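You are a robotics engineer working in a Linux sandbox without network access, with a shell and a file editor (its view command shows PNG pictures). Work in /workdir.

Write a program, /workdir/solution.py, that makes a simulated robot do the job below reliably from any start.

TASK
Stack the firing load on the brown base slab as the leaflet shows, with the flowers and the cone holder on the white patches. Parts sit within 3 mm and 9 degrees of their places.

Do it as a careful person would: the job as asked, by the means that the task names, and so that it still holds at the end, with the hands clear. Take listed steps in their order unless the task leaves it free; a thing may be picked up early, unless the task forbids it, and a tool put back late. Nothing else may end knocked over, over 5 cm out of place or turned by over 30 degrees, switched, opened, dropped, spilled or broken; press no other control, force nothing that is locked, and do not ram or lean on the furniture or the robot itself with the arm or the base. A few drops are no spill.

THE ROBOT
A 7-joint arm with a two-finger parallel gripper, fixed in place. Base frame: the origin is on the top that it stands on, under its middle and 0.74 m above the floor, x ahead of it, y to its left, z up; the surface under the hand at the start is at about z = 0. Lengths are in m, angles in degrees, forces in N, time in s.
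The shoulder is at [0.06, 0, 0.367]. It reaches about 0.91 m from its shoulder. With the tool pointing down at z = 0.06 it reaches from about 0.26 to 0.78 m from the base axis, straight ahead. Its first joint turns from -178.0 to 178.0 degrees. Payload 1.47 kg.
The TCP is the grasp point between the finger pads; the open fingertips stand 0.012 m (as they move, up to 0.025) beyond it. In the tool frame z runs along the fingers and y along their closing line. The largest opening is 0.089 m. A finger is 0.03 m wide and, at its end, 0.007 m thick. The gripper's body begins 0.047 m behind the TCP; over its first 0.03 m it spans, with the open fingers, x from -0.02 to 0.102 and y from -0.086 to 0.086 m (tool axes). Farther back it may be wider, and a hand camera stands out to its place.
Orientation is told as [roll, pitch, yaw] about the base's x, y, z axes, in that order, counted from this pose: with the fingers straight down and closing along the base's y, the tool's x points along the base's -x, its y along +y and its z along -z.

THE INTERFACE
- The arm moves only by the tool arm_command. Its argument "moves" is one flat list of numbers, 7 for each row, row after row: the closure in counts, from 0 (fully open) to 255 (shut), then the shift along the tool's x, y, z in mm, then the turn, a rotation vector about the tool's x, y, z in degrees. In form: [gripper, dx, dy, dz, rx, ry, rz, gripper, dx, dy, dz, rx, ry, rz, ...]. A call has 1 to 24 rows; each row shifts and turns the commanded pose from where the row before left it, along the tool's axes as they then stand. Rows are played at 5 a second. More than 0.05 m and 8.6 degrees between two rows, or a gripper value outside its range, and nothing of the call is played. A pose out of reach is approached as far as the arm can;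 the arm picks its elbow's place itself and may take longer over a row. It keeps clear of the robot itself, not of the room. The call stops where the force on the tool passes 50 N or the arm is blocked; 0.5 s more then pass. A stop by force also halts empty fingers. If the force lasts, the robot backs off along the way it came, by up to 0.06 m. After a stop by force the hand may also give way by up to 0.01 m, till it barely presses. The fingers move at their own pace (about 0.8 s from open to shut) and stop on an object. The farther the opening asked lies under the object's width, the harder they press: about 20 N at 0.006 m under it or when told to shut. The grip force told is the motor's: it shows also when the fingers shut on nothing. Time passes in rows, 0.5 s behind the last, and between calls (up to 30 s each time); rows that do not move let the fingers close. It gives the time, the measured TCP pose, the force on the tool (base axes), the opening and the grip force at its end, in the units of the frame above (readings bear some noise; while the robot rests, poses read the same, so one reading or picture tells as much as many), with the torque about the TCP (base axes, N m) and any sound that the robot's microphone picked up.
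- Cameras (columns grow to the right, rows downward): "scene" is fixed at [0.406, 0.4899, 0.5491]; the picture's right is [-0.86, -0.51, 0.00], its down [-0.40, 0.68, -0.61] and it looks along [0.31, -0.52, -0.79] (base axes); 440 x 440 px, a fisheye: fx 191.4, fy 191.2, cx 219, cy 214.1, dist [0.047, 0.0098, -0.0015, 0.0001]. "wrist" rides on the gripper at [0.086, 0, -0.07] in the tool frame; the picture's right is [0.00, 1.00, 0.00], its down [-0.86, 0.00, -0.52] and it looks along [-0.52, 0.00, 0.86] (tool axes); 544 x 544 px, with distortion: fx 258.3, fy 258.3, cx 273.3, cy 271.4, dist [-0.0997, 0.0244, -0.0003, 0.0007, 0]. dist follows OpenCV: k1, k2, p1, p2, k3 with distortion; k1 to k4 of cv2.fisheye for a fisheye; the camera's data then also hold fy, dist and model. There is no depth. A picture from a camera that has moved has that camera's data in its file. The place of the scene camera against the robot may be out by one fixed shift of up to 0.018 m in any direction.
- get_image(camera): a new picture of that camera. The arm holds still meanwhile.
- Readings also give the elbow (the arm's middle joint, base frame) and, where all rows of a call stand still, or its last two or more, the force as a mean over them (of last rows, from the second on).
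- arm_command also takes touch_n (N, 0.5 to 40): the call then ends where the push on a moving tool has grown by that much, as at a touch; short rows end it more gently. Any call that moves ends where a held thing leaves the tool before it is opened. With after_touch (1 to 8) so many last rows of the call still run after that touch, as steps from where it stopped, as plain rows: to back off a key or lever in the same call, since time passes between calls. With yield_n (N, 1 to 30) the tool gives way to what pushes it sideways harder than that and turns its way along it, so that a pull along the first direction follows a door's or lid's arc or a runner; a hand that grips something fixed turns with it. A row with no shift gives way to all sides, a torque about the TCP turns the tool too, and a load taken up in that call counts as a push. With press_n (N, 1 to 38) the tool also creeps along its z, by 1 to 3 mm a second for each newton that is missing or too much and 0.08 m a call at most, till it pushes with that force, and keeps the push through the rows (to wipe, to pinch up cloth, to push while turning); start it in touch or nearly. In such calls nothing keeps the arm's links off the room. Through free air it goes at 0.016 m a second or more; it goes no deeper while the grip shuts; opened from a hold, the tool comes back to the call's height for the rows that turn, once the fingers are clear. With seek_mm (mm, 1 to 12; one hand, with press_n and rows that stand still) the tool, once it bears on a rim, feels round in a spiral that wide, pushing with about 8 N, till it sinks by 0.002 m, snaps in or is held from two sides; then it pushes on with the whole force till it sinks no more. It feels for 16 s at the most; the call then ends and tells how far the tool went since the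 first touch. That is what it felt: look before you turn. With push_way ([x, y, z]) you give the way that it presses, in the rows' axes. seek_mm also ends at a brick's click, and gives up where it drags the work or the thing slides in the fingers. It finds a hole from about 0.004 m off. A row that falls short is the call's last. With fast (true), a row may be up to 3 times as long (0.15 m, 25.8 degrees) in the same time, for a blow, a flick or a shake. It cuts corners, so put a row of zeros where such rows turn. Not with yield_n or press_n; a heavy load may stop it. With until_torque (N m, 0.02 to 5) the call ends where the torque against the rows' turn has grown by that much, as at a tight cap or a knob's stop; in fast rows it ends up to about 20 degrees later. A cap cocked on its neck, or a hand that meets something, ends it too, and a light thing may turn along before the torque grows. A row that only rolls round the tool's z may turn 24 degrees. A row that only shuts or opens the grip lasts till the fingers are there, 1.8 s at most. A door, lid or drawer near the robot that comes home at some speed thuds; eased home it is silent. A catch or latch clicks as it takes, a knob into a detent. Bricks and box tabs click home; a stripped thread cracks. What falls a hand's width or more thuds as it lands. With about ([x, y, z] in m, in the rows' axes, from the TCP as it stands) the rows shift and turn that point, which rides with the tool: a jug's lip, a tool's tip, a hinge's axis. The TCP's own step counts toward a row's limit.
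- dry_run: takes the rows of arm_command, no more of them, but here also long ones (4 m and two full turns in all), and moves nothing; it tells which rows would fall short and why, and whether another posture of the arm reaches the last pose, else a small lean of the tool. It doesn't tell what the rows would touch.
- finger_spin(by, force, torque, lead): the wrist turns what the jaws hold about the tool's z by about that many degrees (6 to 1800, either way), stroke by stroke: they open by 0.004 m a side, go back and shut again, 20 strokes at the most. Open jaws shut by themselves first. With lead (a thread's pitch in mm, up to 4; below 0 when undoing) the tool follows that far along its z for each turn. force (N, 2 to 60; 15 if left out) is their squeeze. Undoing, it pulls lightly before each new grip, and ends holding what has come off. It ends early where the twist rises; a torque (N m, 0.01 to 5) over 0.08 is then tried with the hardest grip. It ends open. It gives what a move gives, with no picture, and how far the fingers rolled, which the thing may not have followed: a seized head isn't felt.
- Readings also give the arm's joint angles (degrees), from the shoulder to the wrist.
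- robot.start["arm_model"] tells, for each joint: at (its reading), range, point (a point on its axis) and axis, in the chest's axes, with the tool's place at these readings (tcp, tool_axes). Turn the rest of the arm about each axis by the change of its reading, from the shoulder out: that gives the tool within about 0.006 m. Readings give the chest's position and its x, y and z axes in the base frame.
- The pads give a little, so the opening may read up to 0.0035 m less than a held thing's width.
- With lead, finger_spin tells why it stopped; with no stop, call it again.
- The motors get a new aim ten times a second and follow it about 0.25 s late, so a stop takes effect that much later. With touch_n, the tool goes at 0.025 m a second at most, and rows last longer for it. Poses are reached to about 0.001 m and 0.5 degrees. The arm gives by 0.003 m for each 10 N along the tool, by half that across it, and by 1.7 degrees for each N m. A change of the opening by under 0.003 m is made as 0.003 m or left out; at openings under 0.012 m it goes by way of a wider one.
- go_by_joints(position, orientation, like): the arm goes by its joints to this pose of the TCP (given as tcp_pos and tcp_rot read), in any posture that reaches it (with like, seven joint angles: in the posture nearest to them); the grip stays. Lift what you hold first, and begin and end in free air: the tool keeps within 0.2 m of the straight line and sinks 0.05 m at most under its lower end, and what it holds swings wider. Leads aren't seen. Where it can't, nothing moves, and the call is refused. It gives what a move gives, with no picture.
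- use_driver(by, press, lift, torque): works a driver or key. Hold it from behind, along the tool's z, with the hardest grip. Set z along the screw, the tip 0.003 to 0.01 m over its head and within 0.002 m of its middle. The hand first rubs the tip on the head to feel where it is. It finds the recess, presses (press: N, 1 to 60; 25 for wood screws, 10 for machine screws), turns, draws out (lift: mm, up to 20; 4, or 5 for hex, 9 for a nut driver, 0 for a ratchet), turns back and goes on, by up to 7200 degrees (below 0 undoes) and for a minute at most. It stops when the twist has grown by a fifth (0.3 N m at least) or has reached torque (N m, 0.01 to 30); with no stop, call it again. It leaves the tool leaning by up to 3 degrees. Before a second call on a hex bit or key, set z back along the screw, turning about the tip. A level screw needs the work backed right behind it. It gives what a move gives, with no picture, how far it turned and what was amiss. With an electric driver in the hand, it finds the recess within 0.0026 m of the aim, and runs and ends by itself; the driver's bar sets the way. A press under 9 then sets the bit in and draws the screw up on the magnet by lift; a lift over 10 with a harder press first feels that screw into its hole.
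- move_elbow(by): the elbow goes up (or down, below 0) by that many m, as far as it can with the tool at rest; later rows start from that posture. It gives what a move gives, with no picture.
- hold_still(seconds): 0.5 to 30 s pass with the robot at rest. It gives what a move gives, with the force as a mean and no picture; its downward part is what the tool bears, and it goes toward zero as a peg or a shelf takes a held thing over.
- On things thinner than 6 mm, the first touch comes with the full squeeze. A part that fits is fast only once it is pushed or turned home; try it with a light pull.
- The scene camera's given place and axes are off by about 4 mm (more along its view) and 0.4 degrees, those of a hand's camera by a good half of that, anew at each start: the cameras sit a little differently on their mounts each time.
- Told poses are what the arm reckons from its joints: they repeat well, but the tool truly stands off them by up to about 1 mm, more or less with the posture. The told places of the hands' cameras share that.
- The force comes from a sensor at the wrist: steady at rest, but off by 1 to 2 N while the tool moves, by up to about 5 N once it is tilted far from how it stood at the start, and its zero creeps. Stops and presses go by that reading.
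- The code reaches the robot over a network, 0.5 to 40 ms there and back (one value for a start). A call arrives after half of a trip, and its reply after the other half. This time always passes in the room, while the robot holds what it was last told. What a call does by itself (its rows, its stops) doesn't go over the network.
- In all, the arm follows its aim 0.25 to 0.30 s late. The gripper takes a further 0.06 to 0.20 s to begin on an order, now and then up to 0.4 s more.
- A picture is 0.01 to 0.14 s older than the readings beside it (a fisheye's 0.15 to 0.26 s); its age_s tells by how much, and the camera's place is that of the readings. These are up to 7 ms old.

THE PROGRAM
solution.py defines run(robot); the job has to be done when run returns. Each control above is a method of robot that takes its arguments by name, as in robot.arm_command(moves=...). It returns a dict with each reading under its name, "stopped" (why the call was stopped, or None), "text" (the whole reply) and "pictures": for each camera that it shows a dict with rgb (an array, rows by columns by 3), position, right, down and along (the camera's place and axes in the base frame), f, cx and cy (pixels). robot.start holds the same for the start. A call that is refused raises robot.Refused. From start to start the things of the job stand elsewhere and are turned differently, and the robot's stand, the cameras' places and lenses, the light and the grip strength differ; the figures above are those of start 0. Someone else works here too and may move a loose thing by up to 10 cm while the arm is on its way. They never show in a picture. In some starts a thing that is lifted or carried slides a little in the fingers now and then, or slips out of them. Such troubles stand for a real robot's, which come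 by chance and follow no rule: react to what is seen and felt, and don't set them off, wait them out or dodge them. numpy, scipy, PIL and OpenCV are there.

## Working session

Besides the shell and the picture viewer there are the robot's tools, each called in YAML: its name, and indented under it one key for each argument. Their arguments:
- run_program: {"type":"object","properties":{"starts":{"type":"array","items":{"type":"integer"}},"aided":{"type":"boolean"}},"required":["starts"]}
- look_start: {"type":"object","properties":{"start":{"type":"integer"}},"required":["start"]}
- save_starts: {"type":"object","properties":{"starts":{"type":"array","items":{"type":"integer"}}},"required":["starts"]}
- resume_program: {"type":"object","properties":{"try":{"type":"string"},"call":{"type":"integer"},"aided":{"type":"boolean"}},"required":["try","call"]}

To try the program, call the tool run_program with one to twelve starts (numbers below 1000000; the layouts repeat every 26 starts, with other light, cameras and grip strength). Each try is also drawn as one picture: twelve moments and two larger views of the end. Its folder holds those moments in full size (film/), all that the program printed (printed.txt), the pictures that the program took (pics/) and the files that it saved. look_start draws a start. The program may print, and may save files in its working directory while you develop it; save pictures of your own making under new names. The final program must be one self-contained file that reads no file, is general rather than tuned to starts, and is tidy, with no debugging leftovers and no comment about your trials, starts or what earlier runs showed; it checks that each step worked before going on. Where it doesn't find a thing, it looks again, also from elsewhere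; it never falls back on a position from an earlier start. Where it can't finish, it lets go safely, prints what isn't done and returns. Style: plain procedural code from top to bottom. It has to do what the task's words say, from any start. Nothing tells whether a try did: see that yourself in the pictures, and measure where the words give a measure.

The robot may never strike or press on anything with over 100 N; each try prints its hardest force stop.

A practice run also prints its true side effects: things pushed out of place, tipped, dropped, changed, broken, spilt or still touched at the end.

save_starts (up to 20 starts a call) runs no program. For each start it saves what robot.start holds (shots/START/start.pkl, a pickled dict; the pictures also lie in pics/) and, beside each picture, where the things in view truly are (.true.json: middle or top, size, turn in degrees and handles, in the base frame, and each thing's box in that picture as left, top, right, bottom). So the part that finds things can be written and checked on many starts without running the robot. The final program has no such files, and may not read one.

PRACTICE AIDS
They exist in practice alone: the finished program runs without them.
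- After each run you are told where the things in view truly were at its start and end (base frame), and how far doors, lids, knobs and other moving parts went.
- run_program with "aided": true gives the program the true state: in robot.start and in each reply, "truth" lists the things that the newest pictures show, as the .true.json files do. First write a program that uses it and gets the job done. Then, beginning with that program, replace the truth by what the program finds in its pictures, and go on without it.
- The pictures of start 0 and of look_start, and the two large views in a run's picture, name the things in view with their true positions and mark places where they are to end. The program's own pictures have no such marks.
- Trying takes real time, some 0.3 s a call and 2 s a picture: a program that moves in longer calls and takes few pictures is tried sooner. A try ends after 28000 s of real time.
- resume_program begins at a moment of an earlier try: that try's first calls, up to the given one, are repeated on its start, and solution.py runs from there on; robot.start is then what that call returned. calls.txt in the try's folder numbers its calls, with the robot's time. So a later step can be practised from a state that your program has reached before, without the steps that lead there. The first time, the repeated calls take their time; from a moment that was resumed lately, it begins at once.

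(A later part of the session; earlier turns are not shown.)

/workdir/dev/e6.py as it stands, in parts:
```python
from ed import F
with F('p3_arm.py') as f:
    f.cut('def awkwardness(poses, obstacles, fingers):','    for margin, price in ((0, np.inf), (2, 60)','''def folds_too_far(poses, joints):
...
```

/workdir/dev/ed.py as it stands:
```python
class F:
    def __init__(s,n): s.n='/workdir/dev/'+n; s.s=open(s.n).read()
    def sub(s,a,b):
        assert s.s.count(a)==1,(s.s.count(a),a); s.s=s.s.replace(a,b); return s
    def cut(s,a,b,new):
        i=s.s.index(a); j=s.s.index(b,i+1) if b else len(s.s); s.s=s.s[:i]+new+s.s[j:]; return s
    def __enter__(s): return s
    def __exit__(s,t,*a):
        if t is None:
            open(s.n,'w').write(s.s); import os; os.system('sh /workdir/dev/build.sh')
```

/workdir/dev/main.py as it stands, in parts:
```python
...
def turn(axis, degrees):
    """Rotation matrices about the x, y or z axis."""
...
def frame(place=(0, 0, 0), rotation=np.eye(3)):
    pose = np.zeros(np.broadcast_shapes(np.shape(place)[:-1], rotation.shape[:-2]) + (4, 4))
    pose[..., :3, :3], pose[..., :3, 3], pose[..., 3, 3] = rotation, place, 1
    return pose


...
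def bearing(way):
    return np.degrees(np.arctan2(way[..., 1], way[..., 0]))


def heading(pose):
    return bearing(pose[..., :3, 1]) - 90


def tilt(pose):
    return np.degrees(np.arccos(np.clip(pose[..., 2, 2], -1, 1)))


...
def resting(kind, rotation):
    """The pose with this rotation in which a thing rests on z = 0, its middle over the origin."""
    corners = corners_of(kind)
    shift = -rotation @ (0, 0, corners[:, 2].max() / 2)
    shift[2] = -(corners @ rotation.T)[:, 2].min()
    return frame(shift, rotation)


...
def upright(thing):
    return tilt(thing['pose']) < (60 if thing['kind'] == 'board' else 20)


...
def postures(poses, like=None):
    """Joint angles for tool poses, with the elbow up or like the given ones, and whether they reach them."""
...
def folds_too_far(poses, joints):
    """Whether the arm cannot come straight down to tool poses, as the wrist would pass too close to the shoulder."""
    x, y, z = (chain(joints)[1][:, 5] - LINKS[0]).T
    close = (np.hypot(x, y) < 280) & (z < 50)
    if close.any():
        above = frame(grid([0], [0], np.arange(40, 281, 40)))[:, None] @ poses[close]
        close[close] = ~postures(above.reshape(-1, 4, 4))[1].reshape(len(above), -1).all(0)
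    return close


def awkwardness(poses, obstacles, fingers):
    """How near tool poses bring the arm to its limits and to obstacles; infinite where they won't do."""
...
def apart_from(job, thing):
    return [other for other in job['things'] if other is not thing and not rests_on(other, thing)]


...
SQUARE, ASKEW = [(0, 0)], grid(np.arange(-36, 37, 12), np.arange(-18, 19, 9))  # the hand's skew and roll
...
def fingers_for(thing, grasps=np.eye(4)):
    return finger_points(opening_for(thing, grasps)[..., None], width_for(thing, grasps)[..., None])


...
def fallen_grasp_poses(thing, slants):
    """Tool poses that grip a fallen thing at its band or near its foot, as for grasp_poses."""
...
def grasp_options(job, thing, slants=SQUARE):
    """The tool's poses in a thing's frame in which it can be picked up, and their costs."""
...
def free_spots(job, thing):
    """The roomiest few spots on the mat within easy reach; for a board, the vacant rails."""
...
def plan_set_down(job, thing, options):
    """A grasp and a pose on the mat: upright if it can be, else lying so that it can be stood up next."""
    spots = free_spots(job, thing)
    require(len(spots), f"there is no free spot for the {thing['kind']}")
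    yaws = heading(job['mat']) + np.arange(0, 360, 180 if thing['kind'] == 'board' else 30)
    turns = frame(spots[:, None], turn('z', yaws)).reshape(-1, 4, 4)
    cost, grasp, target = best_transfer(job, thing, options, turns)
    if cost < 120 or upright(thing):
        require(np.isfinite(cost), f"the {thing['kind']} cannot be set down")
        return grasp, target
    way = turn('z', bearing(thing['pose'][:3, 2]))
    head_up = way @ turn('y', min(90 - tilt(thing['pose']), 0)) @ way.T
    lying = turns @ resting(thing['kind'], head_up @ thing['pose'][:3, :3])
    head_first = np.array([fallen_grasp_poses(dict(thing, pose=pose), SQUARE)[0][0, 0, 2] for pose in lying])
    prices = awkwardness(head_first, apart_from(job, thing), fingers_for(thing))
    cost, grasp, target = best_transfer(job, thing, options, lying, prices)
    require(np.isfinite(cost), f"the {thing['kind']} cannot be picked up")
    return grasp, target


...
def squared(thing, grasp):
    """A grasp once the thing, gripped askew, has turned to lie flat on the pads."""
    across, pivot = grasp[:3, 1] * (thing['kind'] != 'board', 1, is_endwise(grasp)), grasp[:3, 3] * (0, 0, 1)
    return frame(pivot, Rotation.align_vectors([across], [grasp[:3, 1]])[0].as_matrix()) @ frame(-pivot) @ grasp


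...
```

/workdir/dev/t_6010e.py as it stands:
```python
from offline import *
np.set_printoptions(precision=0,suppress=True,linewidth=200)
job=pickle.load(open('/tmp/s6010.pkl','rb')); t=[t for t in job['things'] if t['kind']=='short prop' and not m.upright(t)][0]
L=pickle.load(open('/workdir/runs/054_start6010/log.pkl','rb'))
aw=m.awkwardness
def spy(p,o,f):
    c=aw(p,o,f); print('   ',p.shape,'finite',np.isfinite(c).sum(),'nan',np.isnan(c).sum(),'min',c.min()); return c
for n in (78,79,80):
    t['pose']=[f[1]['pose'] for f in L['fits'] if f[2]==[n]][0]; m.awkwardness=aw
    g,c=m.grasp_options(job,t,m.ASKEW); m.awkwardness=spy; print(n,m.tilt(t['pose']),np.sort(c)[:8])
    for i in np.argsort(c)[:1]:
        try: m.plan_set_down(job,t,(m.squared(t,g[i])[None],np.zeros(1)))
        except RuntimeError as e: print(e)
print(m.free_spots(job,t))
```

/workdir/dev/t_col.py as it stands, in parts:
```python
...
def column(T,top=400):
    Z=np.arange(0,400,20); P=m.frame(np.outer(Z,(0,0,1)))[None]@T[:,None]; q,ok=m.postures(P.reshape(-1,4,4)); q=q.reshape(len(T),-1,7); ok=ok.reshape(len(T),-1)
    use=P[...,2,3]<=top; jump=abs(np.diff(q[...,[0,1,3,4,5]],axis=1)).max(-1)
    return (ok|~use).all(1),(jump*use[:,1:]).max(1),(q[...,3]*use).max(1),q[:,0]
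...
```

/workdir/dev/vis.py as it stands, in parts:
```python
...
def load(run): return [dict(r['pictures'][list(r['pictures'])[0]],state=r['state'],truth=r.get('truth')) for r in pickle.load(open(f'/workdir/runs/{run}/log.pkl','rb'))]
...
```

```bash
cd /workdir/dev; sed -n 330,520p p5_job.py; time python t_6010e.py
```

```text
def base_of(job, step):
    bases = [thing for thing in job['things'] if thing['kind'] == step[1] and not is_loose(thing)]
    require(bases, f'no {step[1]} is to be seen')
    return bases[0]


def steps_left(job):
    return [step for step in STEPS if not any('base' in thing and thing['step'] == step for thing in job['things'])]


def ideal_pose(thing):
    return ideal_pose(thing['base']) @ frame(thing['step'][2]) if 'base' in thing else thing['pose']


def place_on(base, step):
    """A step's place on its base, drawn toward its ideal place as far as a seat's play allows."""
    place = base['pose'] @ frame(step[2])
    error = (ideal_pose(base) @ frame(step[2]) - place)[:3, 3]
    return frame(error * 0.7 / max(np.linalg.norm(error), 0.7)) @ place


def misplacement(thing):
    """How far a stacked thing is off its place on its base, counting its twist where that matters."""
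    error = np.linalg.inv(thing['base']['pose'] @ frame(thing['step'][2])) @ thing['pose']
    twist = 0 if is_round(thing) else abs(wrapped(heading(error)))
    return np.linalg.norm(error[:3, 3]) + twist / 3


def props_on(job, base):
    return [thing for thing in job['things'] if family(thing['kind']) == 'prop' and thing.get('base') is base]


def sits_well(job, thing, views):
    """Whether a stacked thing is in its place; the leeway grows with each try, and once props hem it in."""
    if family(thing['kind']) == 'prop' and not could_be_there(thing, views):
        return False
    leeway = grip_of(thing)['leeway'] + 0.2 * job['tries'].count(thing['step'])
    if props_on(job, thing['base']):
        leeway = max(leeway, 2.7)
    return confirm(job, thing, views) and misplacement(thing) < leeway


def check_level(job, newest=None):
    """Look over the top level of the stack from two sides; what doesn't sit well counts as loose again."""
    boards = [thing for thing in job['things'] if thing['kind'] == 'board' and not is_loose(thing)]
    base = max(boards or [base_of(job, STEPS[0])], key=lambda thing: thing['pose'][2, 3])
    views = [look_at(job, middle(base), 250, facing(base) + turned, 5) for turned in (-80, 80)]
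    confirm(job, base, views)
    level = [thing for thing in job['things'] if rests_on(thing, base) or thing is newest]
    for thing in sorted(level, key=lambda thing: thing['pose'][2, 3]):
        if not sits_well(job, thing, views):
            del thing['base']


def check_props(job, base):
    """With the board already in the hand, see that the props still stand to bear it; in doubt, from two sides."""
    point, props = raised(base['pose'], 70)[:3, 3], props_on(job, base)
    views = [look_past_board(job, point, heading(job['mat']) + 180)]
    if any(refit(job, prop, views)['support'] < 0.38 for prop in props):
        views.append(look_past_board(job, point, heading(job['mat'])))
        require(all(could_be_there(prop, views) for prop in props), 'a prop no longer stands')


def put_in_place(job, thing, base, step, spin):
    """Carry the held thing to its place, seat it, and see whether it sits well."""
    depth = grip_of(thing)['seat']
    if thing['kind'] == 'board':
        check_props(job, base)
    travel(job, raised(place_on(base, step) @ spin @ thing['grasp'], depth + 30))
    view = snap(job)
    measure_grasp(job, view)
    require(thing['kind'] == 'board' or confirm(job, base, [view]), f"the {base['kind']} is not where it was seen")
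    seat(job, place_on(base, step) @ spin @ thing['grasp'], depth)
    release(job, place_on(base, step) @ spin)
    thing.update(base=base, step=step, sunk=SOCKET_DEPTH * (base['kind'] == 'holder'))
    job['tries'].append(step)
    views = [snap(job)]
    if not (thing['kind'] == 'board' or confirm(job, base, views)) or not sits_well(job, thing, views):
        check_level(job, thing)


def urgency(job, thing, cost):
    """What the growing stack would make harder to pick up goes first; else what costs least."""
    fixed, grown = [other for other in job['things'] if not is_loose(other)], [base_of(job, STEPS[0])]
    for kind, base, place in STEPS[:-1]:
        below = next(other for other in grown if other['kind'] == base)
        grown.append(dict(kind=kind, pose=below['pose'] @ frame(place)))
    now = grasp_options(dict(job, things=fixed), thing)[1].min(initial=1000)
    later = grasp_options(dict(job, things=fixed + grown), thing)[1].min(initial=1000 + 2 * now)
    return later - now - min(cost, 1000) / 100


def is_astray(job, thing):
    """Whether a thing is a loose board that does not lie on its rails."""
    offsets = abs(carry(np.linalg.inv(job['mat']), [thing['pose'][:3, 3]]) - RAILS)
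    return thing['kind'] == 'board' and is_loose(thing) and not (offsets < (25, 25, 4)).all(1).any()


def put_aside(job, thing):
    """Move a thing to a free spot; where the hand has no room, a fallen one is taken askew or first pushed free."""
    grasps, cost = grasp_options(job, thing)
    if upright(thing) or (cost < 100).any():
        grasp, target = plan_set_down(job, thing, (grasps, cost))
        pick(job, thing, grasp)
        return set_down(job, target)
    grasps, cost = grasp_options(job, thing, ASKEW)
    if not (cost < 80).any():
        push_cost, *push = plan_push(job, thing)
        if push_cost + 30 < cost.min(initial=np.inf):
            return push_along(job, thing, *push)
    require(len(cost), f"the {thing['kind']} cannot be picked up")
    pick(job, thing, grasps[cost.argmin()])
    let_go(job)


def advance(job, step):
    """Bring a thing of the step's kind to its place, or first make it easier to pick up."""
    base = base_of(job, step)
    strays = [thing for thing in job['things'] if is_astray(job, thing)]
    if strays and (step[0] != 'board' or distance(strays[0]['pose'], base['pose']) < 190):  # it may cover something
        study(job, strays[0])
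        put_aside(job, strays[0])
        return take_stock(job)
    loose = [thing for thing in job['things'] if thing['kind'] == step[0] and is_loose(thing)]
    require(loose, f'no {step[0]} is to be seen')
    loose = strays[:1] or [thing for thing in loose if thing.get('step') == step] or loose
    spins = frame(rotation=turn('z', np.arange(0, 360, 15 if family(step[0]) in ROUND else 360)))
    targets = place_on(base, step) @ spins
    plans = [(thing, *best_transfer(job, thing, grasp_options(job, thing), targets))
             for thing in loose if upright(thing)]
    if len(plans) > 1:
        plans.sort(key=lambda plan: urgency(job, *plan[:2]), reverse=True)
    thing, cost, grasp, target = plans[0] if plans else (loose[0], np.inf, None, None)
    neighbour = in_the_way(job, thing, targets)
    if neighbour:
        thing, cost = neighbour, np.inf
    if not thing.get('studied') and (thing['kind'] in FLOWERS or not upright(thing) or is_astray(job, thing)):
        study(job, thing)
    elif np.isfinite(cost):
        pick(job, thing, grasp)
        put_in_place(job, thing, base, step, np.linalg.inv(targets[0]) @ target)
    else:
        put_aside(job, thing)


def take_stock(job):
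    """Find out where everything is, at the start and after a setback."""
    if not job['mount'].any():
        find_workplace(job)
    survey(job)
    require(job['mount'].any(), 'no slab is to be seen')
    left = steps_left(job)
    if left != STEPS:
        check_level(job)
    if left != steps_left(job):
        survey(job)


def stack(job):
    """Work through the steps; each level is checked before props hem it in and before a board covers it."""
    for _ in range(3 * len(STEPS)):
        if steps_left(job) and steps_left(job)[0] in CHECKED_BEFORE:
            check_level(job)
        if not steps_left(job):
            return
        advance(job, steps_left(job)[0])


def run(robot):
    job = dict(robot=robot, held=None, grip=0, grey=None, mount=np.zeros(6), things=[], failed=[], tries=[], setbacks=0)
    note(job, robot.start, np.eye(4))
    while job['setbacks'] < 16:
        try:
            take_stock(job)
            stack(job)
            break
        except (RuntimeError, robot.Refused) as trouble:
            print('Setback:', trouble)
            job['setbacks'] += 1
            let_go(job)
    let_go(job)
    for kind, base, _ in steps_left(job):
        print(f'Not done: the {kind} is not in its place on the {base}.')
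78 90.07605159138544 [12. 12. 14. 14. 14. 14. 16. 16.]
    (1, 60, 4, 4) finite 0 nan 0 min inf
    (60, 4, 4) finite 1 nan 0 min 59.0
    (1, 60, 4, 4) finite 47 nan 0 min 0.0
79 90.07605159138544 [12. 12. 14. 14. 14. 14. 16. 16.]
    (1, 60, 4, 4) finite 0 nan 0 min inf
    (60, 4, 4) finite 1 nan 0 min 29.0
    (1, 60, 4, 4) finite 49 nan 0 min 0.0
80 90.07605159138544 [12. 12. 14. 14. 14. 14. 16. 16.]
    (1, 60, 4, 4) finite 0 nan 0 min inf
    (60, 4, 4) finite 1 nan 0 min 29.0
    (1, 60, 4, 4) finite 47 nan 0 min 0.0
[[ 505. -189.   12.]
 [ 576. -268.   12.]
 [ 577. -328.   12.]
 [ 502.    1.   12.]
 [ 513.  -79.   12.]]
real	0m3.208s
user	0m3.113s
sys	0m0.280s
```

```bash
cd /workdir/dev; cat > t_6010f.py <<'EOF'
from offline import *
np.set_printoptions(precision=0,suppress=True,linewidth=200)
job=pickle.load(open('/tmp/s6010.pkl','rb')); t=[t for t in job['things'] if t['kind']=='short prop' and not m.upright(t)][0]
L=pickle.load(open('/workdir/runs/054_start6010/log.pkl','rb'))
t['pose']=[f[1]['pose'] for f in L['fits'] if f[2]==[78]][0]
spots=m.free_spots(job,t)
yaws = m.heading(job['mat']) + np.arange(0, 360, 30)
turns = m.frame(spots[:, None], m.turn('z', yaws)).reshape(-1, 4, 4)
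way = m.turn('z', m.bearing(t['pose'][:3, 2]))
head_up = way @ m.turn('y', min(90 - m.tilt(t['pose']), 0)) @ way.T
lying = turns @ m.resting(t['kind'], head_up @ t['pose'][:3, :3])
P=np.array([m.fallen_grasp_poses(dict(t, pose=pose), m.SQUARE)[0][0,0] for pose in lying])
print(P.shape, m.PITCHES)
c=m.awkwardness(P,m.apart_from(job,t),m.fingers_for(t))
for i in range(0,60): print(i, spots[i//12][:2], round(m.bearing(lying[i][:3,2])), c[i,:8])
print(P[0,:6,2,3])
EOF
python t_6010f.py
```

```text
(60, 20, 4, 4) [-66 -60 -54 -48 -42 -36 -30 -24 -18 -12  -6   0   6  12  18  24  30  36  42  48]
0 [ 505. -189.] 2 [inf inf inf inf inf inf inf inf]
1 [ 505. -189.] 32 [inf inf inf inf inf inf inf inf]
2 [ 505. -189.] 62 [inf inf inf inf inf inf inf inf]
3 [ 505. -189.] 92 [inf inf inf inf inf inf inf inf]
4 [ 505. -189.] 122 [inf inf inf inf inf inf inf inf]
5 [ 505. -189.] 152 [inf inf inf inf inf inf inf inf]
6 [ 505. -189.] -178 [inf inf inf inf inf inf inf inf]
7 [ 505. -189.] -148 [inf inf inf 11.  9.  5.  2.  2.]
8 [ 505. -189.] -118 [inf inf inf  8.  4.  4.  2.  2.]
9 [ 505. -189.] -88 [ inf  inf  inf  20.  20.  64. 123.  inf]
10 [ 505. -189.] -58 [inf inf inf inf inf inf inf inf]
11 [ 505. -189.] -28 [inf inf inf inf inf inf inf inf]
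12 [ 576. -268.] 2 [inf inf inf inf inf inf 14. 16.]
13 [ 576. -268.] 32 [inf inf inf inf inf inf inf inf]
14 [ 576. -268.] 62 [inf inf inf inf inf inf inf inf]
15 [ 576. -268.] 92 [inf inf inf inf inf inf inf inf]
16 [ 576. -268.] 122 [inf inf inf inf inf inf inf inf]
17 [ 576. -268.] 152 [inf inf inf inf inf inf inf inf]
18 [ 576. -268.] -178 [inf inf inf  2.  2.  6.  6. 14.]
19 [ 576. -268.] -148 [inf inf inf  2.  0.  0.  0.  0.]
20 [ 576. -268.] -118 [inf inf inf  0.  0.  0.  0.  0.]
21 [ 576. -268.] -88 [inf inf inf 23.  1.  1.  1.  0.]
22 [ 576. -268.] -58 [inf inf inf inf inf inf  9.  9.]
23 [ 576. -268.] -28 [inf inf inf inf inf inf inf inf]
24 [ 577. -328.] 2 [inf inf inf inf inf inf inf 12.]
25 [ 577. -328.] 32 [inf inf inf inf 35.  0.  0.  0.]
26 [ 577. -328.] 62 [inf 59. 59. 59. 14.  6.  0.  0.]
27 [ 577. -328.] 92 [inf inf inf inf inf inf 14.  2.]
28 [ 577. -328.] 122 [inf inf inf inf 59.  6.  0.  0.]
29 [ 577. -328.] 152 [inf inf inf 59.  0.  0.  0.  0.]
30 [ 577. -328.] -178 [inf inf inf  0.  0.  0.  0.  0.]
31 [ 577. -328.] -148 [inf inf inf inf  0.  0.  0.  0.]
32 [ 577. -328.] -118 [inf inf inf 29.  0.  0.  0.  0.]
33 [ 577. -328.] -88 [inf inf inf inf inf inf  1.  0.]
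34 [ 577. -328.] -58 [inf inf inf inf inf inf inf 36.]
35 [ 577. -328.] -28 [inf inf inf inf inf inf inf inf]
36 [502.   1.] 2 [inf inf inf inf inf inf inf inf]
37 [502.   1.] 32 [inf inf inf inf inf inf inf inf]
38 [502.   1.] 62 [inf inf inf inf inf inf inf inf]
39 [502.   1.] 92 [inf inf inf inf inf inf inf inf]
40 [502.   1.] 122 [inf inf inf inf inf inf inf inf]
41 [502.   1.] 152 [inf inf inf inf inf inf inf inf]
42 [502.   1.] -178 [ inf  inf  inf  inf  inf  inf  inf 119.]
43 [502.   1.] -148 [inf inf inf 59. 14.  6.  6.  6.]
44 [502.   1.] -118 [ inf  inf  inf  inf 128.  20.   8.   2.]
45 [502.   1.] -88 [inf inf inf inf inf inf 62. 59.]
46 [502.   1.] -58 [inf inf inf inf inf inf 36. 12.]
47 [502.   1.] -28 [inf inf inf inf 42. 19. 19. 19.]
48 [513. -79.] 2 [inf inf inf inf inf inf inf inf]
49 [513. -79.] 32 [inf inf inf inf inf inf inf 38.]
50 [513. -79.] 62 [inf inf inf inf inf 11. 10.  8.]
51 [513. -79.] 92 [inf inf inf inf inf 33. 15. 14.]
52 [513. -79.] 122 [inf inf inf inf inf 20.  8.  6.]
53 [513. -79.] 152 [inf inf inf 59. 14. 29. 59. inf]
54 [513. -79.] -178 [inf inf inf inf inf inf inf inf]
55 [513. -79.] -148 [inf inf inf inf inf inf inf inf]
56 [513. -79.] -118 [inf inf inf inf inf inf inf inf]
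57 [513. -79.] -88 [inf inf inf inf inf inf inf inf]
58 [513. -79.] -58 [inf inf inf inf inf inf inf inf]
59 [513. -79.] -28 [inf inf inf inf inf inf inf inf]
[37. 39. 40. 41. 42. 42.]
```

```bash
cd /workdir/dev; cp main.py main_v054.py; cat > /tmp/e.py <<'EOF'
from ed import F
with F('p5_job.py') as f:
    f.sub("""    head_first = np.array([fallen_grasp_poses(dict(thing, pose=pose), SQUARE)[0][0, 0, 2] for pose in lying])
    prices = awkwardness(head_first, apart_from(job, thing), fingers_for(thing))
""","""    head_first = np.array([fallen_grasp_poses(dict(thing, pose=pose), SQUARE)[0][0, 0, 2:4] for pose in lying])
    prices = awkwardness(head_first, apart_from(job, thing), fingers_for(thing)).min(1, initial=300)
""")
with F('p3_arm.py') as f:
    f.sub("""        close[close] = ~postures(above.reshape(-1, 4, 4))[1].reshape(len(above), -1).all(0)
""","""        column, reached = postures(above.reshape(-1, 4, 4))
        wraps = abs(column[:, 6].reshape(len(above), -1) - joints[close, 6]) > 180
        close[close] = (wraps | ~reached.reshape(wraps.shape)).any(0)
""")
EOF
PYTHONPATH=. python /tmp/e.py; diff main_v054.py main.py; python t_6010e.py; awk 'length > 120' main.py; cat t_plan_v.py; nproc
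```

```text
767c767,769
<         close[close] = ~postures(above.reshape(-1, 4, 4))[1].reshape(len(above), -1).all(0)
---
>         column, reached = postures(above.reshape(-1, 4, 4))
>         wraps = abs(column[:, 6].reshape(len(above), -1) - joints[close, 6]) > 180
>         close[close] = (wraps | ~reached.reshape(wraps.shape)).any(0)
1212,1213c1214,1215
<     head_first = np.array([fallen_grasp_poses(dict(thing, pose=pose), SQUARE)[0][0, 0, 2] for pose in lying])
<     prices = awkwardness(head_first, apart_from(job, thing), fingers_for(thing))
---
>     head_first = np.array([fallen_grasp_poses(dict(thing, pose=pose), SQUARE)[0][0, 0, 2:4] for pose in lying])
>     prices = awkwardness(head_first, apart_from(job, thing), fingers_for(thing)).min(1, initial=300)
78 90.07605159138544 [12. 12. 14. 14. 14. 14. 16. 16.]
    (1, 60, 4, 4) finite 0 nan 0 min inf
    (60, 2, 4, 4) finite 14 nan 0 min 0.0
    (1, 60, 4, 4) finite 47 nan 0 min 0.0
79 90.07605159138544 [12. 12. 14. 14. 14. 14. 16. 16.]
    (1, 60, 4, 4) finite 0 nan 0 min inf
    (60, 2, 4, 4) finite 15 nan 0 min 0.0
    (1, 60, 4, 4) finite 49 nan 0 min 0.0
80 90.07605159138544 [12. 12. 14. 14. 14. 14. 16. 16.]
    (1, 60, 4, 4) finite 0 nan 0 min inf
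    (60, 2, 4, 4) finite 14 nan 0 min 0.0
    (1, 60, 4, 4) finite 47 nan 0 min 0.0
[[ 505. -189.   12.]
 [ 576. -268.   12.]
 [ 577. -328.   12.]
 [ 502.    1.   12.]
 [ 513.  -79.   12.]]
import sys,os,importlib.util
spec=importlib.util.spec_from_file_location('main',os.environ['MAIN']); m=importlib.util.module_from_spec(spec); spec.loader.exec_module(m); sys.modules['main']=m
exec(open('/workdir/dev/t_plan.py').read())
2
```

```bash
cd /workdir/dev; cat > t_6010g.py <<'EOF'
from offline import *
np.set_printoptions(precision=0,suppress=True,linewidth=200)
job=pickle.load(open('/tmp/s6010.pkl','rb')); t=[t for t in job['things'] if t['kind']=='short prop' and not m.upright(t)][0]
L=pickle.load(open('/workdir/runs/054_start6010/log.pkl','rb'))
t['pose']=[f[1]['pose'] for f in L['fits'] if f[2]==[78]][0]
g,c=m.grasp_options(job,t,m.ASKEW)
gr,tg=m.plan_set_down(job,t,(m.squared(t,g[c.argmin()])[None],np.zeros(1)))
print(tg[:3,3],m.tilt(tg),m.bearing(tg[:3,2]))
t['pose']=tg
g,c=m.grasp_options(job,t); print(np.sort(c)[:5])
gr,tg=m.plan_set_down(job,t,(g,c)); print(tg[:3,3],m.tilt(tg))
EOF
python t_6010g.py; (MAIN=/workdir/dev/main.py timeout 400 python -u t_plan_v.py 0 2 4 7 > /tmp/plan_a.txt 2>&1 &) ; cat p1_geometry.py p4_look.py
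```

```text
[ 612. -326.   24.] 90.0 -178.0978455937916
[0. 2. 2. 2. 3.]
[ 577. -328.   12.] 0.0
"""Stack the kiln firing load on the base slab, as the leaflet shows.

Lengths are in mm and angles in degrees; poses are 4 x 4 matrices in the base frame.
Every thing is modelled as a few convex pieces, which serve to find it in the wrist
camera's pictures and to keep the hand clear of it.
"""
import cv2
import numpy as np
from scipy.ndimage import gaussian_filter1d
from scipy.spatial import ConvexHull
from scipy.spatial.transform import Rotation


# ------------------------------------------------------------------ poses

def turn(axis, degrees):
    """Rotation matrices about the x, y or z axis."""
    i, j = {'x': (1, 2), 'y': (2, 0), 'z': (0, 1)}[axis]
    angles = np.radians(degrees)
    rotation = np.zeros(angles.shape + (3, 3)) + np.eye(3)
    rotation[..., i, i] = rotation[..., j, j] = np.cos(angles)
    rotation[..., j, i], rotation[..., i, j] = np.sin(angles), -np.sin(angles)
    return rotation


def frame(place=(0, 0, 0), rotation=np.eye(3)):
    pose = np.zeros(np.broadcast_shapes(np.shape(place)[:-1], rotation.shape[:-2]) + (4, 4))
    pose[..., :3, :3], pose[..., :3, 3], pose[..., 3, 3] = rotation, place, 1
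    return pose


def nudge(change):
    """The pose made of a shift and a rotation vector."""
    return frame(change[:3], Rotation.from_rotvec(np.radians(change[3:6])).as_matrix())


def raised(pose, height):
    return frame((0, 0, height)) @ pose


def carry(pose, points):
    return np.asarray(points) @ pose[..., :3, :3].swapaxes(-1, -2) + pose[..., None, :3, 3]


def distance(pose, other):
    return np.linalg.norm(pose[:3, 3] - other[:3, 3])


def bearing(way):
    return np.degrees(np.arctan2(way[..., 1], way[..., 0]))


def heading(pose):
    return bearing(pose[..., :3, 1]) - 90


def tilt(pose):
    return np.degrees(np.arccos(np.clip(pose[..., 2, 2], -1, 1)))


def wrapped(degrees):
    return (degrees + 180) % 360 - 180


def grid(*axes):
    return np.stack(np.meshgrid(*axes, indexing='ij'), -1).reshape(-1, len(axes)).astype(float)


# ------------------------------------------------------------------ the things

def ring(radius, z, x=0, y=0, corners=20):
    angles = np.radians(90 + np.arange(corners) * 360 / corners)
    return np.c_[x + radius * np.cos(angles), y + radius * np.sin(angles), np.full(corners, z)]


def rod(radius, low, high, x=0, y=0, taper=0):
    return np.r_[ring(radius, low, x, y), ring(radius - taper, high, x, y)]


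def block(length, width, low, high, x=0, y=0):
    return grid([x - length / 2, x + length / 2], [y - width / 2, y + width / 2], [low, high])


def chamfered(length, width, low, high, chamfer):
    return np.r_[block(length - 2 * chamfer, width, low, high), block(length, width - 2 * chamfer, low, high)]


def piece(colour, corners, slack=0, faint=False):
    """A convex piece; slack is how far its true outline may stray from these corners."""
    flat = np.ptp(corners[:, 2]) == 0
    return dict(colour=colour, corners=corners, slack=slack, faint=faint, flat=flat,
                faces=None if flat else ConvexHull(corners).equations)


def prop_shape(height):
    body, pin = rod(12.5, 0, height - 0.5), rod(6.5, height - 1, height + 17.6, taper=1.6)
    return [piece('clay', body), piece('clay', pin)] + [piece('clay', part[20:], faint=True) for part in (body, pin)]


def flower_shape(colour, radius, height):
    head = np.r_[ring(8, 15), ring(radius, 23), ring(0.7 * radius, height - 3), ring(5, height)]
    return [piece(colour, rod(16, 0, 13.3)), piece(colour, head, slack=3), piece(colour, ring(15.5, 0))]


def cone_shape(colour):
    levels = [ring(radius, z, corners=3) for radius, z in ((7.3, 0), (9.3, 1), (9.3, 26), (2.1, 58.2))]
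    return [piece(colour, np.vstack(levels))]


def bulk(*solids):
    """Pieces that the hand must keep clear of, but that are not looked for in pictures."""
    return [piece(None, corners) for corners in solids]


PINS = [(0, 50), (-72, -47), (72, -47)]
SOCKETS = [(-29, -2.1), (0, -2.1), (29, -2.1)]
RACK = [(180, -114.5, 12), (250, -114.5, 12), (320, -114.5, 12)]
RAILS = [(-250, -83, 24), (-250, 83, 24)]
LEAFLET_LEAN = turn('x', -27)
SHAPES = {
    'robot': bulk(block(274, 350, 0, 100, y=41), rod(65, 0, 420, x=60)),
    'mat': [piece('grey', block(840, 330, 0, 12))] + bulk(
        block(182, 40, 0, 20, 250, -113),
        *[block(12, 112, 0, 24, x, y) for x in (-294, -206) for y in (-83, 83)],
        *[rod(6, 0, 22, x, y) for x in (180, 265, 350) for y in (49, 123)]),
    'leaflet': [piece('white', block(420, 2, 0, 297) @ LEAFLET_LEAN.T)] + bulk(
        *[block(426, 195 - y, 0, 2 * y + 15, y=(195 + y) / 2 - 2) for y in range(0, 130, 5)]),
    'slab': [piece('brown', block(188.4, 138.6, 0, 18)),
             piece('white', block(92.2, 32.2, 18, 18, y=-42)), piece('white', ring(21.2, 18, 55, 28))]
            + [piece('clay', rod(5.25, 18, 26, *pin, taper=0.6)) for pin in PINS],
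    'board': [piece('clay', chamfered(179.8, 133.6, 0, 9, 8))]
             + [piece('white', ring(21.2, 9, x, 18)) for x in (-54, 54)],
    'holder': [piece('red', chamfered(86, 26, 0.7, 14.5, 3))]
              + [piece('red', ring(10.3, 14.5, *at, 3)) for at in SOCKETS],
    'tall prop': prop_shape(70),
    'short prop': prop_shape(52),
    'rose': flower_shape('pink', 20, 36),
    'dahlia': flower_shape('olive', 22, 31),
    'peony': flower_shape('purple', 20.5, 36),
    'green cone': cone_shape('green'),
    'white cone': cone_shape('white'),
    'blue cone': cone_shape('blue'),
}
FLOWERS = ('rose', 'dahlia', 'peony')
FLAT = ('mat', 'slab', 'board')
ROUND = ('prop', 'flower')
LOAD = ['board'] * 2 + ['tall prop', 'short prop'] * 3 + ['holder', 'green cone', 'white cone', 'blue cone', *FLOWERS]
RACK_DEPTH, SOCKET_DEPTH = 8, 11


def family(kind):
    return 'flower' if kind in FLOWERS else kind.split()[-1]


def corners_of(kind):
    return np.vstack([part['corners'] for part in SHAPES[kind]])


def showing(thing):
    """The pieces of a thing that are not sunk in a socket."""
    if not thing.get('sunk'):
        return SHAPES[thing['kind']]
    return [dict(part, corners=np.maximum(part['corners'], (-np.inf, -np.inf, thing['sunk'])))
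            for part in SHAPES[thing['kind']]]


def middle(thing):
    return carry(thing['pose'], [[0, 0, corners_of(thing['kind'])[:, 2].max() / 2]])[0]


def lowest(thing):
    return carry(thing['pose'], corners_of(thing['kind']))[:, 2].min()


# ------------------------------------------------------------------ the map of heights

CELL, MAP_CORNER, MAP_SIZE = 2, np.array([-300, -1000]), (1000, 700)


def paint(image, cells, value):
    cv2.fillConvexPoly(image, cv2.convexHull(np.round(16 * cells).astype(np.int32)), value, shift=4)


def lookup(image, pixels):
    columns = np.clip(pixels[..., 0] + 0.5, 0, image.shape[1] - 1).astype(int)
    rows = np.clip(pixels[..., 1] + 0.5, 0, image.shape[0] - 1).astype(int)
    return image[rows, columns]


def painted_heights(solids):
    heights = np.zeros(MAP_SIZE, np.int16)
    for corners in sorted(solids, key=lambda corners: corners[:, 2].max()):
        paint(heights, (corners[:, :2] - MAP_CORNER) / CELL, round(corners[:, 2].max()))
    return heights


def height_map(things):
    """How high these things reach; the leaning leaflet counts by the steps behind its face."""
    return painted_heights([carry(thing['pose'], part['corners']) for thing in things
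                            for part in SHAPES[thing['kind']][thing['kind'] == 'leaflet':]])


def ground_map(things):
    """The heights of the tops that something can stand on."""
    return painted_heights([carry(thing['pose'], SHAPES[thing['kind']][0]['corners'])
                            for thing in things if thing['kind'] in FLAT])


def height_at(heights, points):
    return lookup(heights, (points[..., :2] - MAP_CORNER) / CELL)


# ------------------------------------------------------------------ looking

def snap(job):
    """A picture from the wrist camera, once the arm has come to rest."""
    note(job, job['robot'].hold_still(seconds=0.5), job['aim'])
    if job['held']:
        update(job, job['held'], job['tool'] @ np.linalg.inv(job['held']['grasp']))
    fingers = carry(job['tool'], finger_points(job['width'], job['width']))
    view = make_view(job['robot'].get_image(camera='wrist')['pictures']['wrist'], job['mount'], np.split(fingers, 2))
    return develop(view, job['mat'], job['grey']) if job['grey'] is not None else view


def facing(thing):
    """The yaw at which the wrist is in the middle of its range over a thing."""
    return bearing(thing['pose'][:3, 3] - LINKS[0]) + 180


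def look_from(job, poses, prices):
    """A picture from the cheapest of these tool poses that is safe."""
    cost = prices + 3 * awkwardness(poses, apart_from(job, job['held']), riding_points(job) + (0, 0, 20))
    require(np.isfinite(cost.min()), 'there is no place to look from')
    travel(job, poses[cost.argmin()])
    return snap(job)


def look_at(job, point, stand_off, yaw, pitch):
    """A picture of a point, with the hand as near to this yaw and pitch as it can safely be and still see it."""
    turns = grid(np.arange(-180, 180, 15), np.arange(-50, 45, 9))
    rotations = attitude(yaw + turns[:, 0], turns[:, 1])
    poses = frame(point - rotations @ (CAMERA + stand_off * turn('y', -14)[:, 2]), rotations)
    sights = point + (carry(poses, [CAMERA]) - point) * np.linspace(0.1, 1, 40)[:, None]
    screens = widened(height_map([thing for thing in job['things'] if thing['kind'] in ('board', 'leaflet')]), 16)
    return look_from(job, poses, abs(turns[:, 0]) / 3 + abs(turns[:, 1] - pitch) + 40 * ~is_clear(screens, sights))


def look_past_board(job, point, azimuth):
    """A picture of a point past a long side of the held board, which stays level, from about this azimuth."""
    yaws, sides = grid(np.arange(0, 360, 15), [-1, 1]).T
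    rotations = turn('z', yaws) @ job['aim'][:3, :3]
    sights = (rotations @ ((-155, 0, 255) + np.outer(sides, (0, 267, 0)))[..., None])[..., 0]
    poses = frame(point - sights - rotations @ CAMERA, rotations)
    return look_from(job, poses, abs(wrapped(bearing(-sights) - azimuth)) / 2)


def find_fixtures(job, views, recent):
    """Find the mat in the views and the leaflet in the most recent ones; tells whether both are there."""
    mat = find_mat(views)
    if mat is None:
        return False
    grey = mat_grey(views, mat)
    fixtures = find_leaflet([develop(view, mat, grey) for view in views][-recent:], mat)
    if fixtures:
        fixtures[0] = fit(fixtures[0], views, reaches=(15, 8, 4, 2))
        job.update(things=job['things'][:1] + fixtures, mat=fixtures[0]['pose'], grey=grey)
    return bool(fixtures)


def find_workplace(job):
    """Look all round from high over the hand's first spot, or from beside it; then make sure from over the mat."""
    job['things'], views = [dict(kind='robot', pose=np.eye(4))], []
    reach_for(job, raised(job['aim'], 400 - job['aim'][2, 3]))
    for azimuth in bearing(1000 * np.array(job['robot'].start['tcp_pos']) - LINKS[0]) + np.array([0, 15, -15]):
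        for turned in (45, 135, 225, 315):
            travel(job, frame(turn('z', azimuth) @ (430, 0, 430) + (60, 0, 0), attitude(azimuth + turned, 0)))
            views.append(snap(job))
        if find_fixtures(job, views, len(views)):
            points = carry(job['mat'], [(150, 150, 12), (-150, 150, 12)])
            views += [look_at(job, point, 450, heading(job['mat']) + 90, 0) for point in points]
            if find_fixtures(job, views, len(points)) and job['things'][-1]['support'] > 0.3:
                return
    raise RuntimeError('the mat and the leaflet are not to be seen')


def measure_mount(job, far_views):
    """Turn the camera round over the slab, at two heights, to learn how it sits on the hand."""
    slabs = [slab for view in far_views for slab in find_things(['slab'], [view], job['mat'], job['things'])]
    if not slabs:
        return
    slab, views = max(slabs, key=lambda slab: slab['support'] * slab['in_sight']), []
    x, y, _ = slab['pose'][:3, 3]
    for turned, height in ((-135, 150), (-45, 95), (45, 150), (135, 95)):
        travel(job, frame((x, y, height), attitude(facing(slab) + turned, 0)))
        views.append(snap(job))
    mount = calibrate(slab, [expectant(view, []) for view in views + far_views])
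    seen = fit(slab, [corrected(view, mount) for view in views])
    require(seen['support'] > 0.5, 'the slab is not where it was seen')
    for fixture in job['things'][1:]:
        fixture['pose'] = fit(fixture, [corrected(view, mount) for view in far_views], reaches=(15, 8, 4, 2))['pose']
    job.update(mount=mount, mat=job['things'][1]['pose'])


def rests_on(thing, base):
    return 'base' in thing and (thing['base'] is base or rests_on(thing['base'], base))


def apart_from(job, thing):
    return [other for other in job['things'] if other is not thing and not rests_on(other, thing)]


def update(job, thing, pose):
    """Give a thing a new pose, and let what stands on it follow."""
    change = pose @ np.linalg.inv(thing['pose'])
    for other in job['things']:
        if other is thing or rests_on(other, thing):
            other['pose'] = change @ other['pose']


def is_loose(thing):
    return thing['kind'] in LOAD and 'base' not in thing


def refit(job, thing, views):
    """A resting thing as these views show it past the others; round ones keep their yaw."""
    spin = 0 if is_round(thing) else 2
    views = [expectant(view, [other for other in job['things'] if other is not thing]) for view in views]
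    return fit(thing, views, play=(4, 4, 0, 0, 0, spin), reaches=(6, 4, 2.5, 1.5, 1))


def confirm(job, thing, views):
    """Bring a thing's pose up to date from the views; tells whether it is there, or else hidden."""
    seen = refit(job, thing, views)
    if seen['support'] > 0.4 and seen['firm'] > 10:
        update(job, thing, seen['pose'])
    return seen['support'] > 0.4 or seen['in_sight'] < 8


def survey(job):
    """Find all that is not yet stacked; look from more places while something is missing, and anew after a setback."""
    tours = ([(-250, 0), (-50, -70), (80, 80), (220, -90), (420, -30), (310, 150)],
             [(480, 120), (250, 240), (480, -140), (150, -120), (-100, 120), (-400, -60)])
    stacked = [thing for thing in job['things'] if 'base' in thing]
    known = [thing for thing in job['things'] if not is_loose(thing) and thing['kind'] != 'slab'
             or any(rests_on(other, thing) for other in stacked)]
    wanted = ['slab'] + LOAD
    for thing in known:
        if thing['kind'] in wanted:
            wanted.remove(thing['kind'])
    views = []
    for side, tour in zip((90, 0), tours):
        yaw = heading(job['mat']) + side + 25 * job['setbacks']
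        views += [look_at(job, point, 370, yaw, -14) for point in carry(job['mat'], [(*spot, 12) for spot in tour])]
        if not job['mount'].any():
            job['things'] = list(known)
            measure_mount(job, views)
        found = find_things(wanted, [corrected(view, job['mount']) for view in views], job['mat'], known)
        job['things'] = known + found
        if len(found) == len(wanted):
            return


def study(job, thing):
    """Look at a thing closely from three sides to see how it rests."""
    stand_off, pitch = (260, 5) if thing['kind'] == 'board' else (190, 22)
    views = [look_at(job, middle(thing), stand_off, facing(thing) + turned, pitch) for turned in (-110, 0, 110)]
    found = find_things([thing['kind']], views, job['mat'], apart_from(job, thing), thing['pose'])
    require(found, f"the {thing['kind']} is not where it was seen")
    lean, views = 8 * (tilt(found[0]['pose']) > 0.01), [expectant(view, apart_from(job, thing)) for view in views]
    thing.update(fit(found[0], views, play=(4, 4, lean / 4, lean, lean, 5), reaches=(4, 2, 1)), studied=True)
    corners, ground = carry(thing['pose'], corners_of(thing['kind'])), -widened(-ground_map(apart_from(job, thing)), 6)
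    thing['pose'] = raised(thing['pose'], np.clip((height_at(ground, corners) - corners[:, 2]).max(), 0, 4))
```

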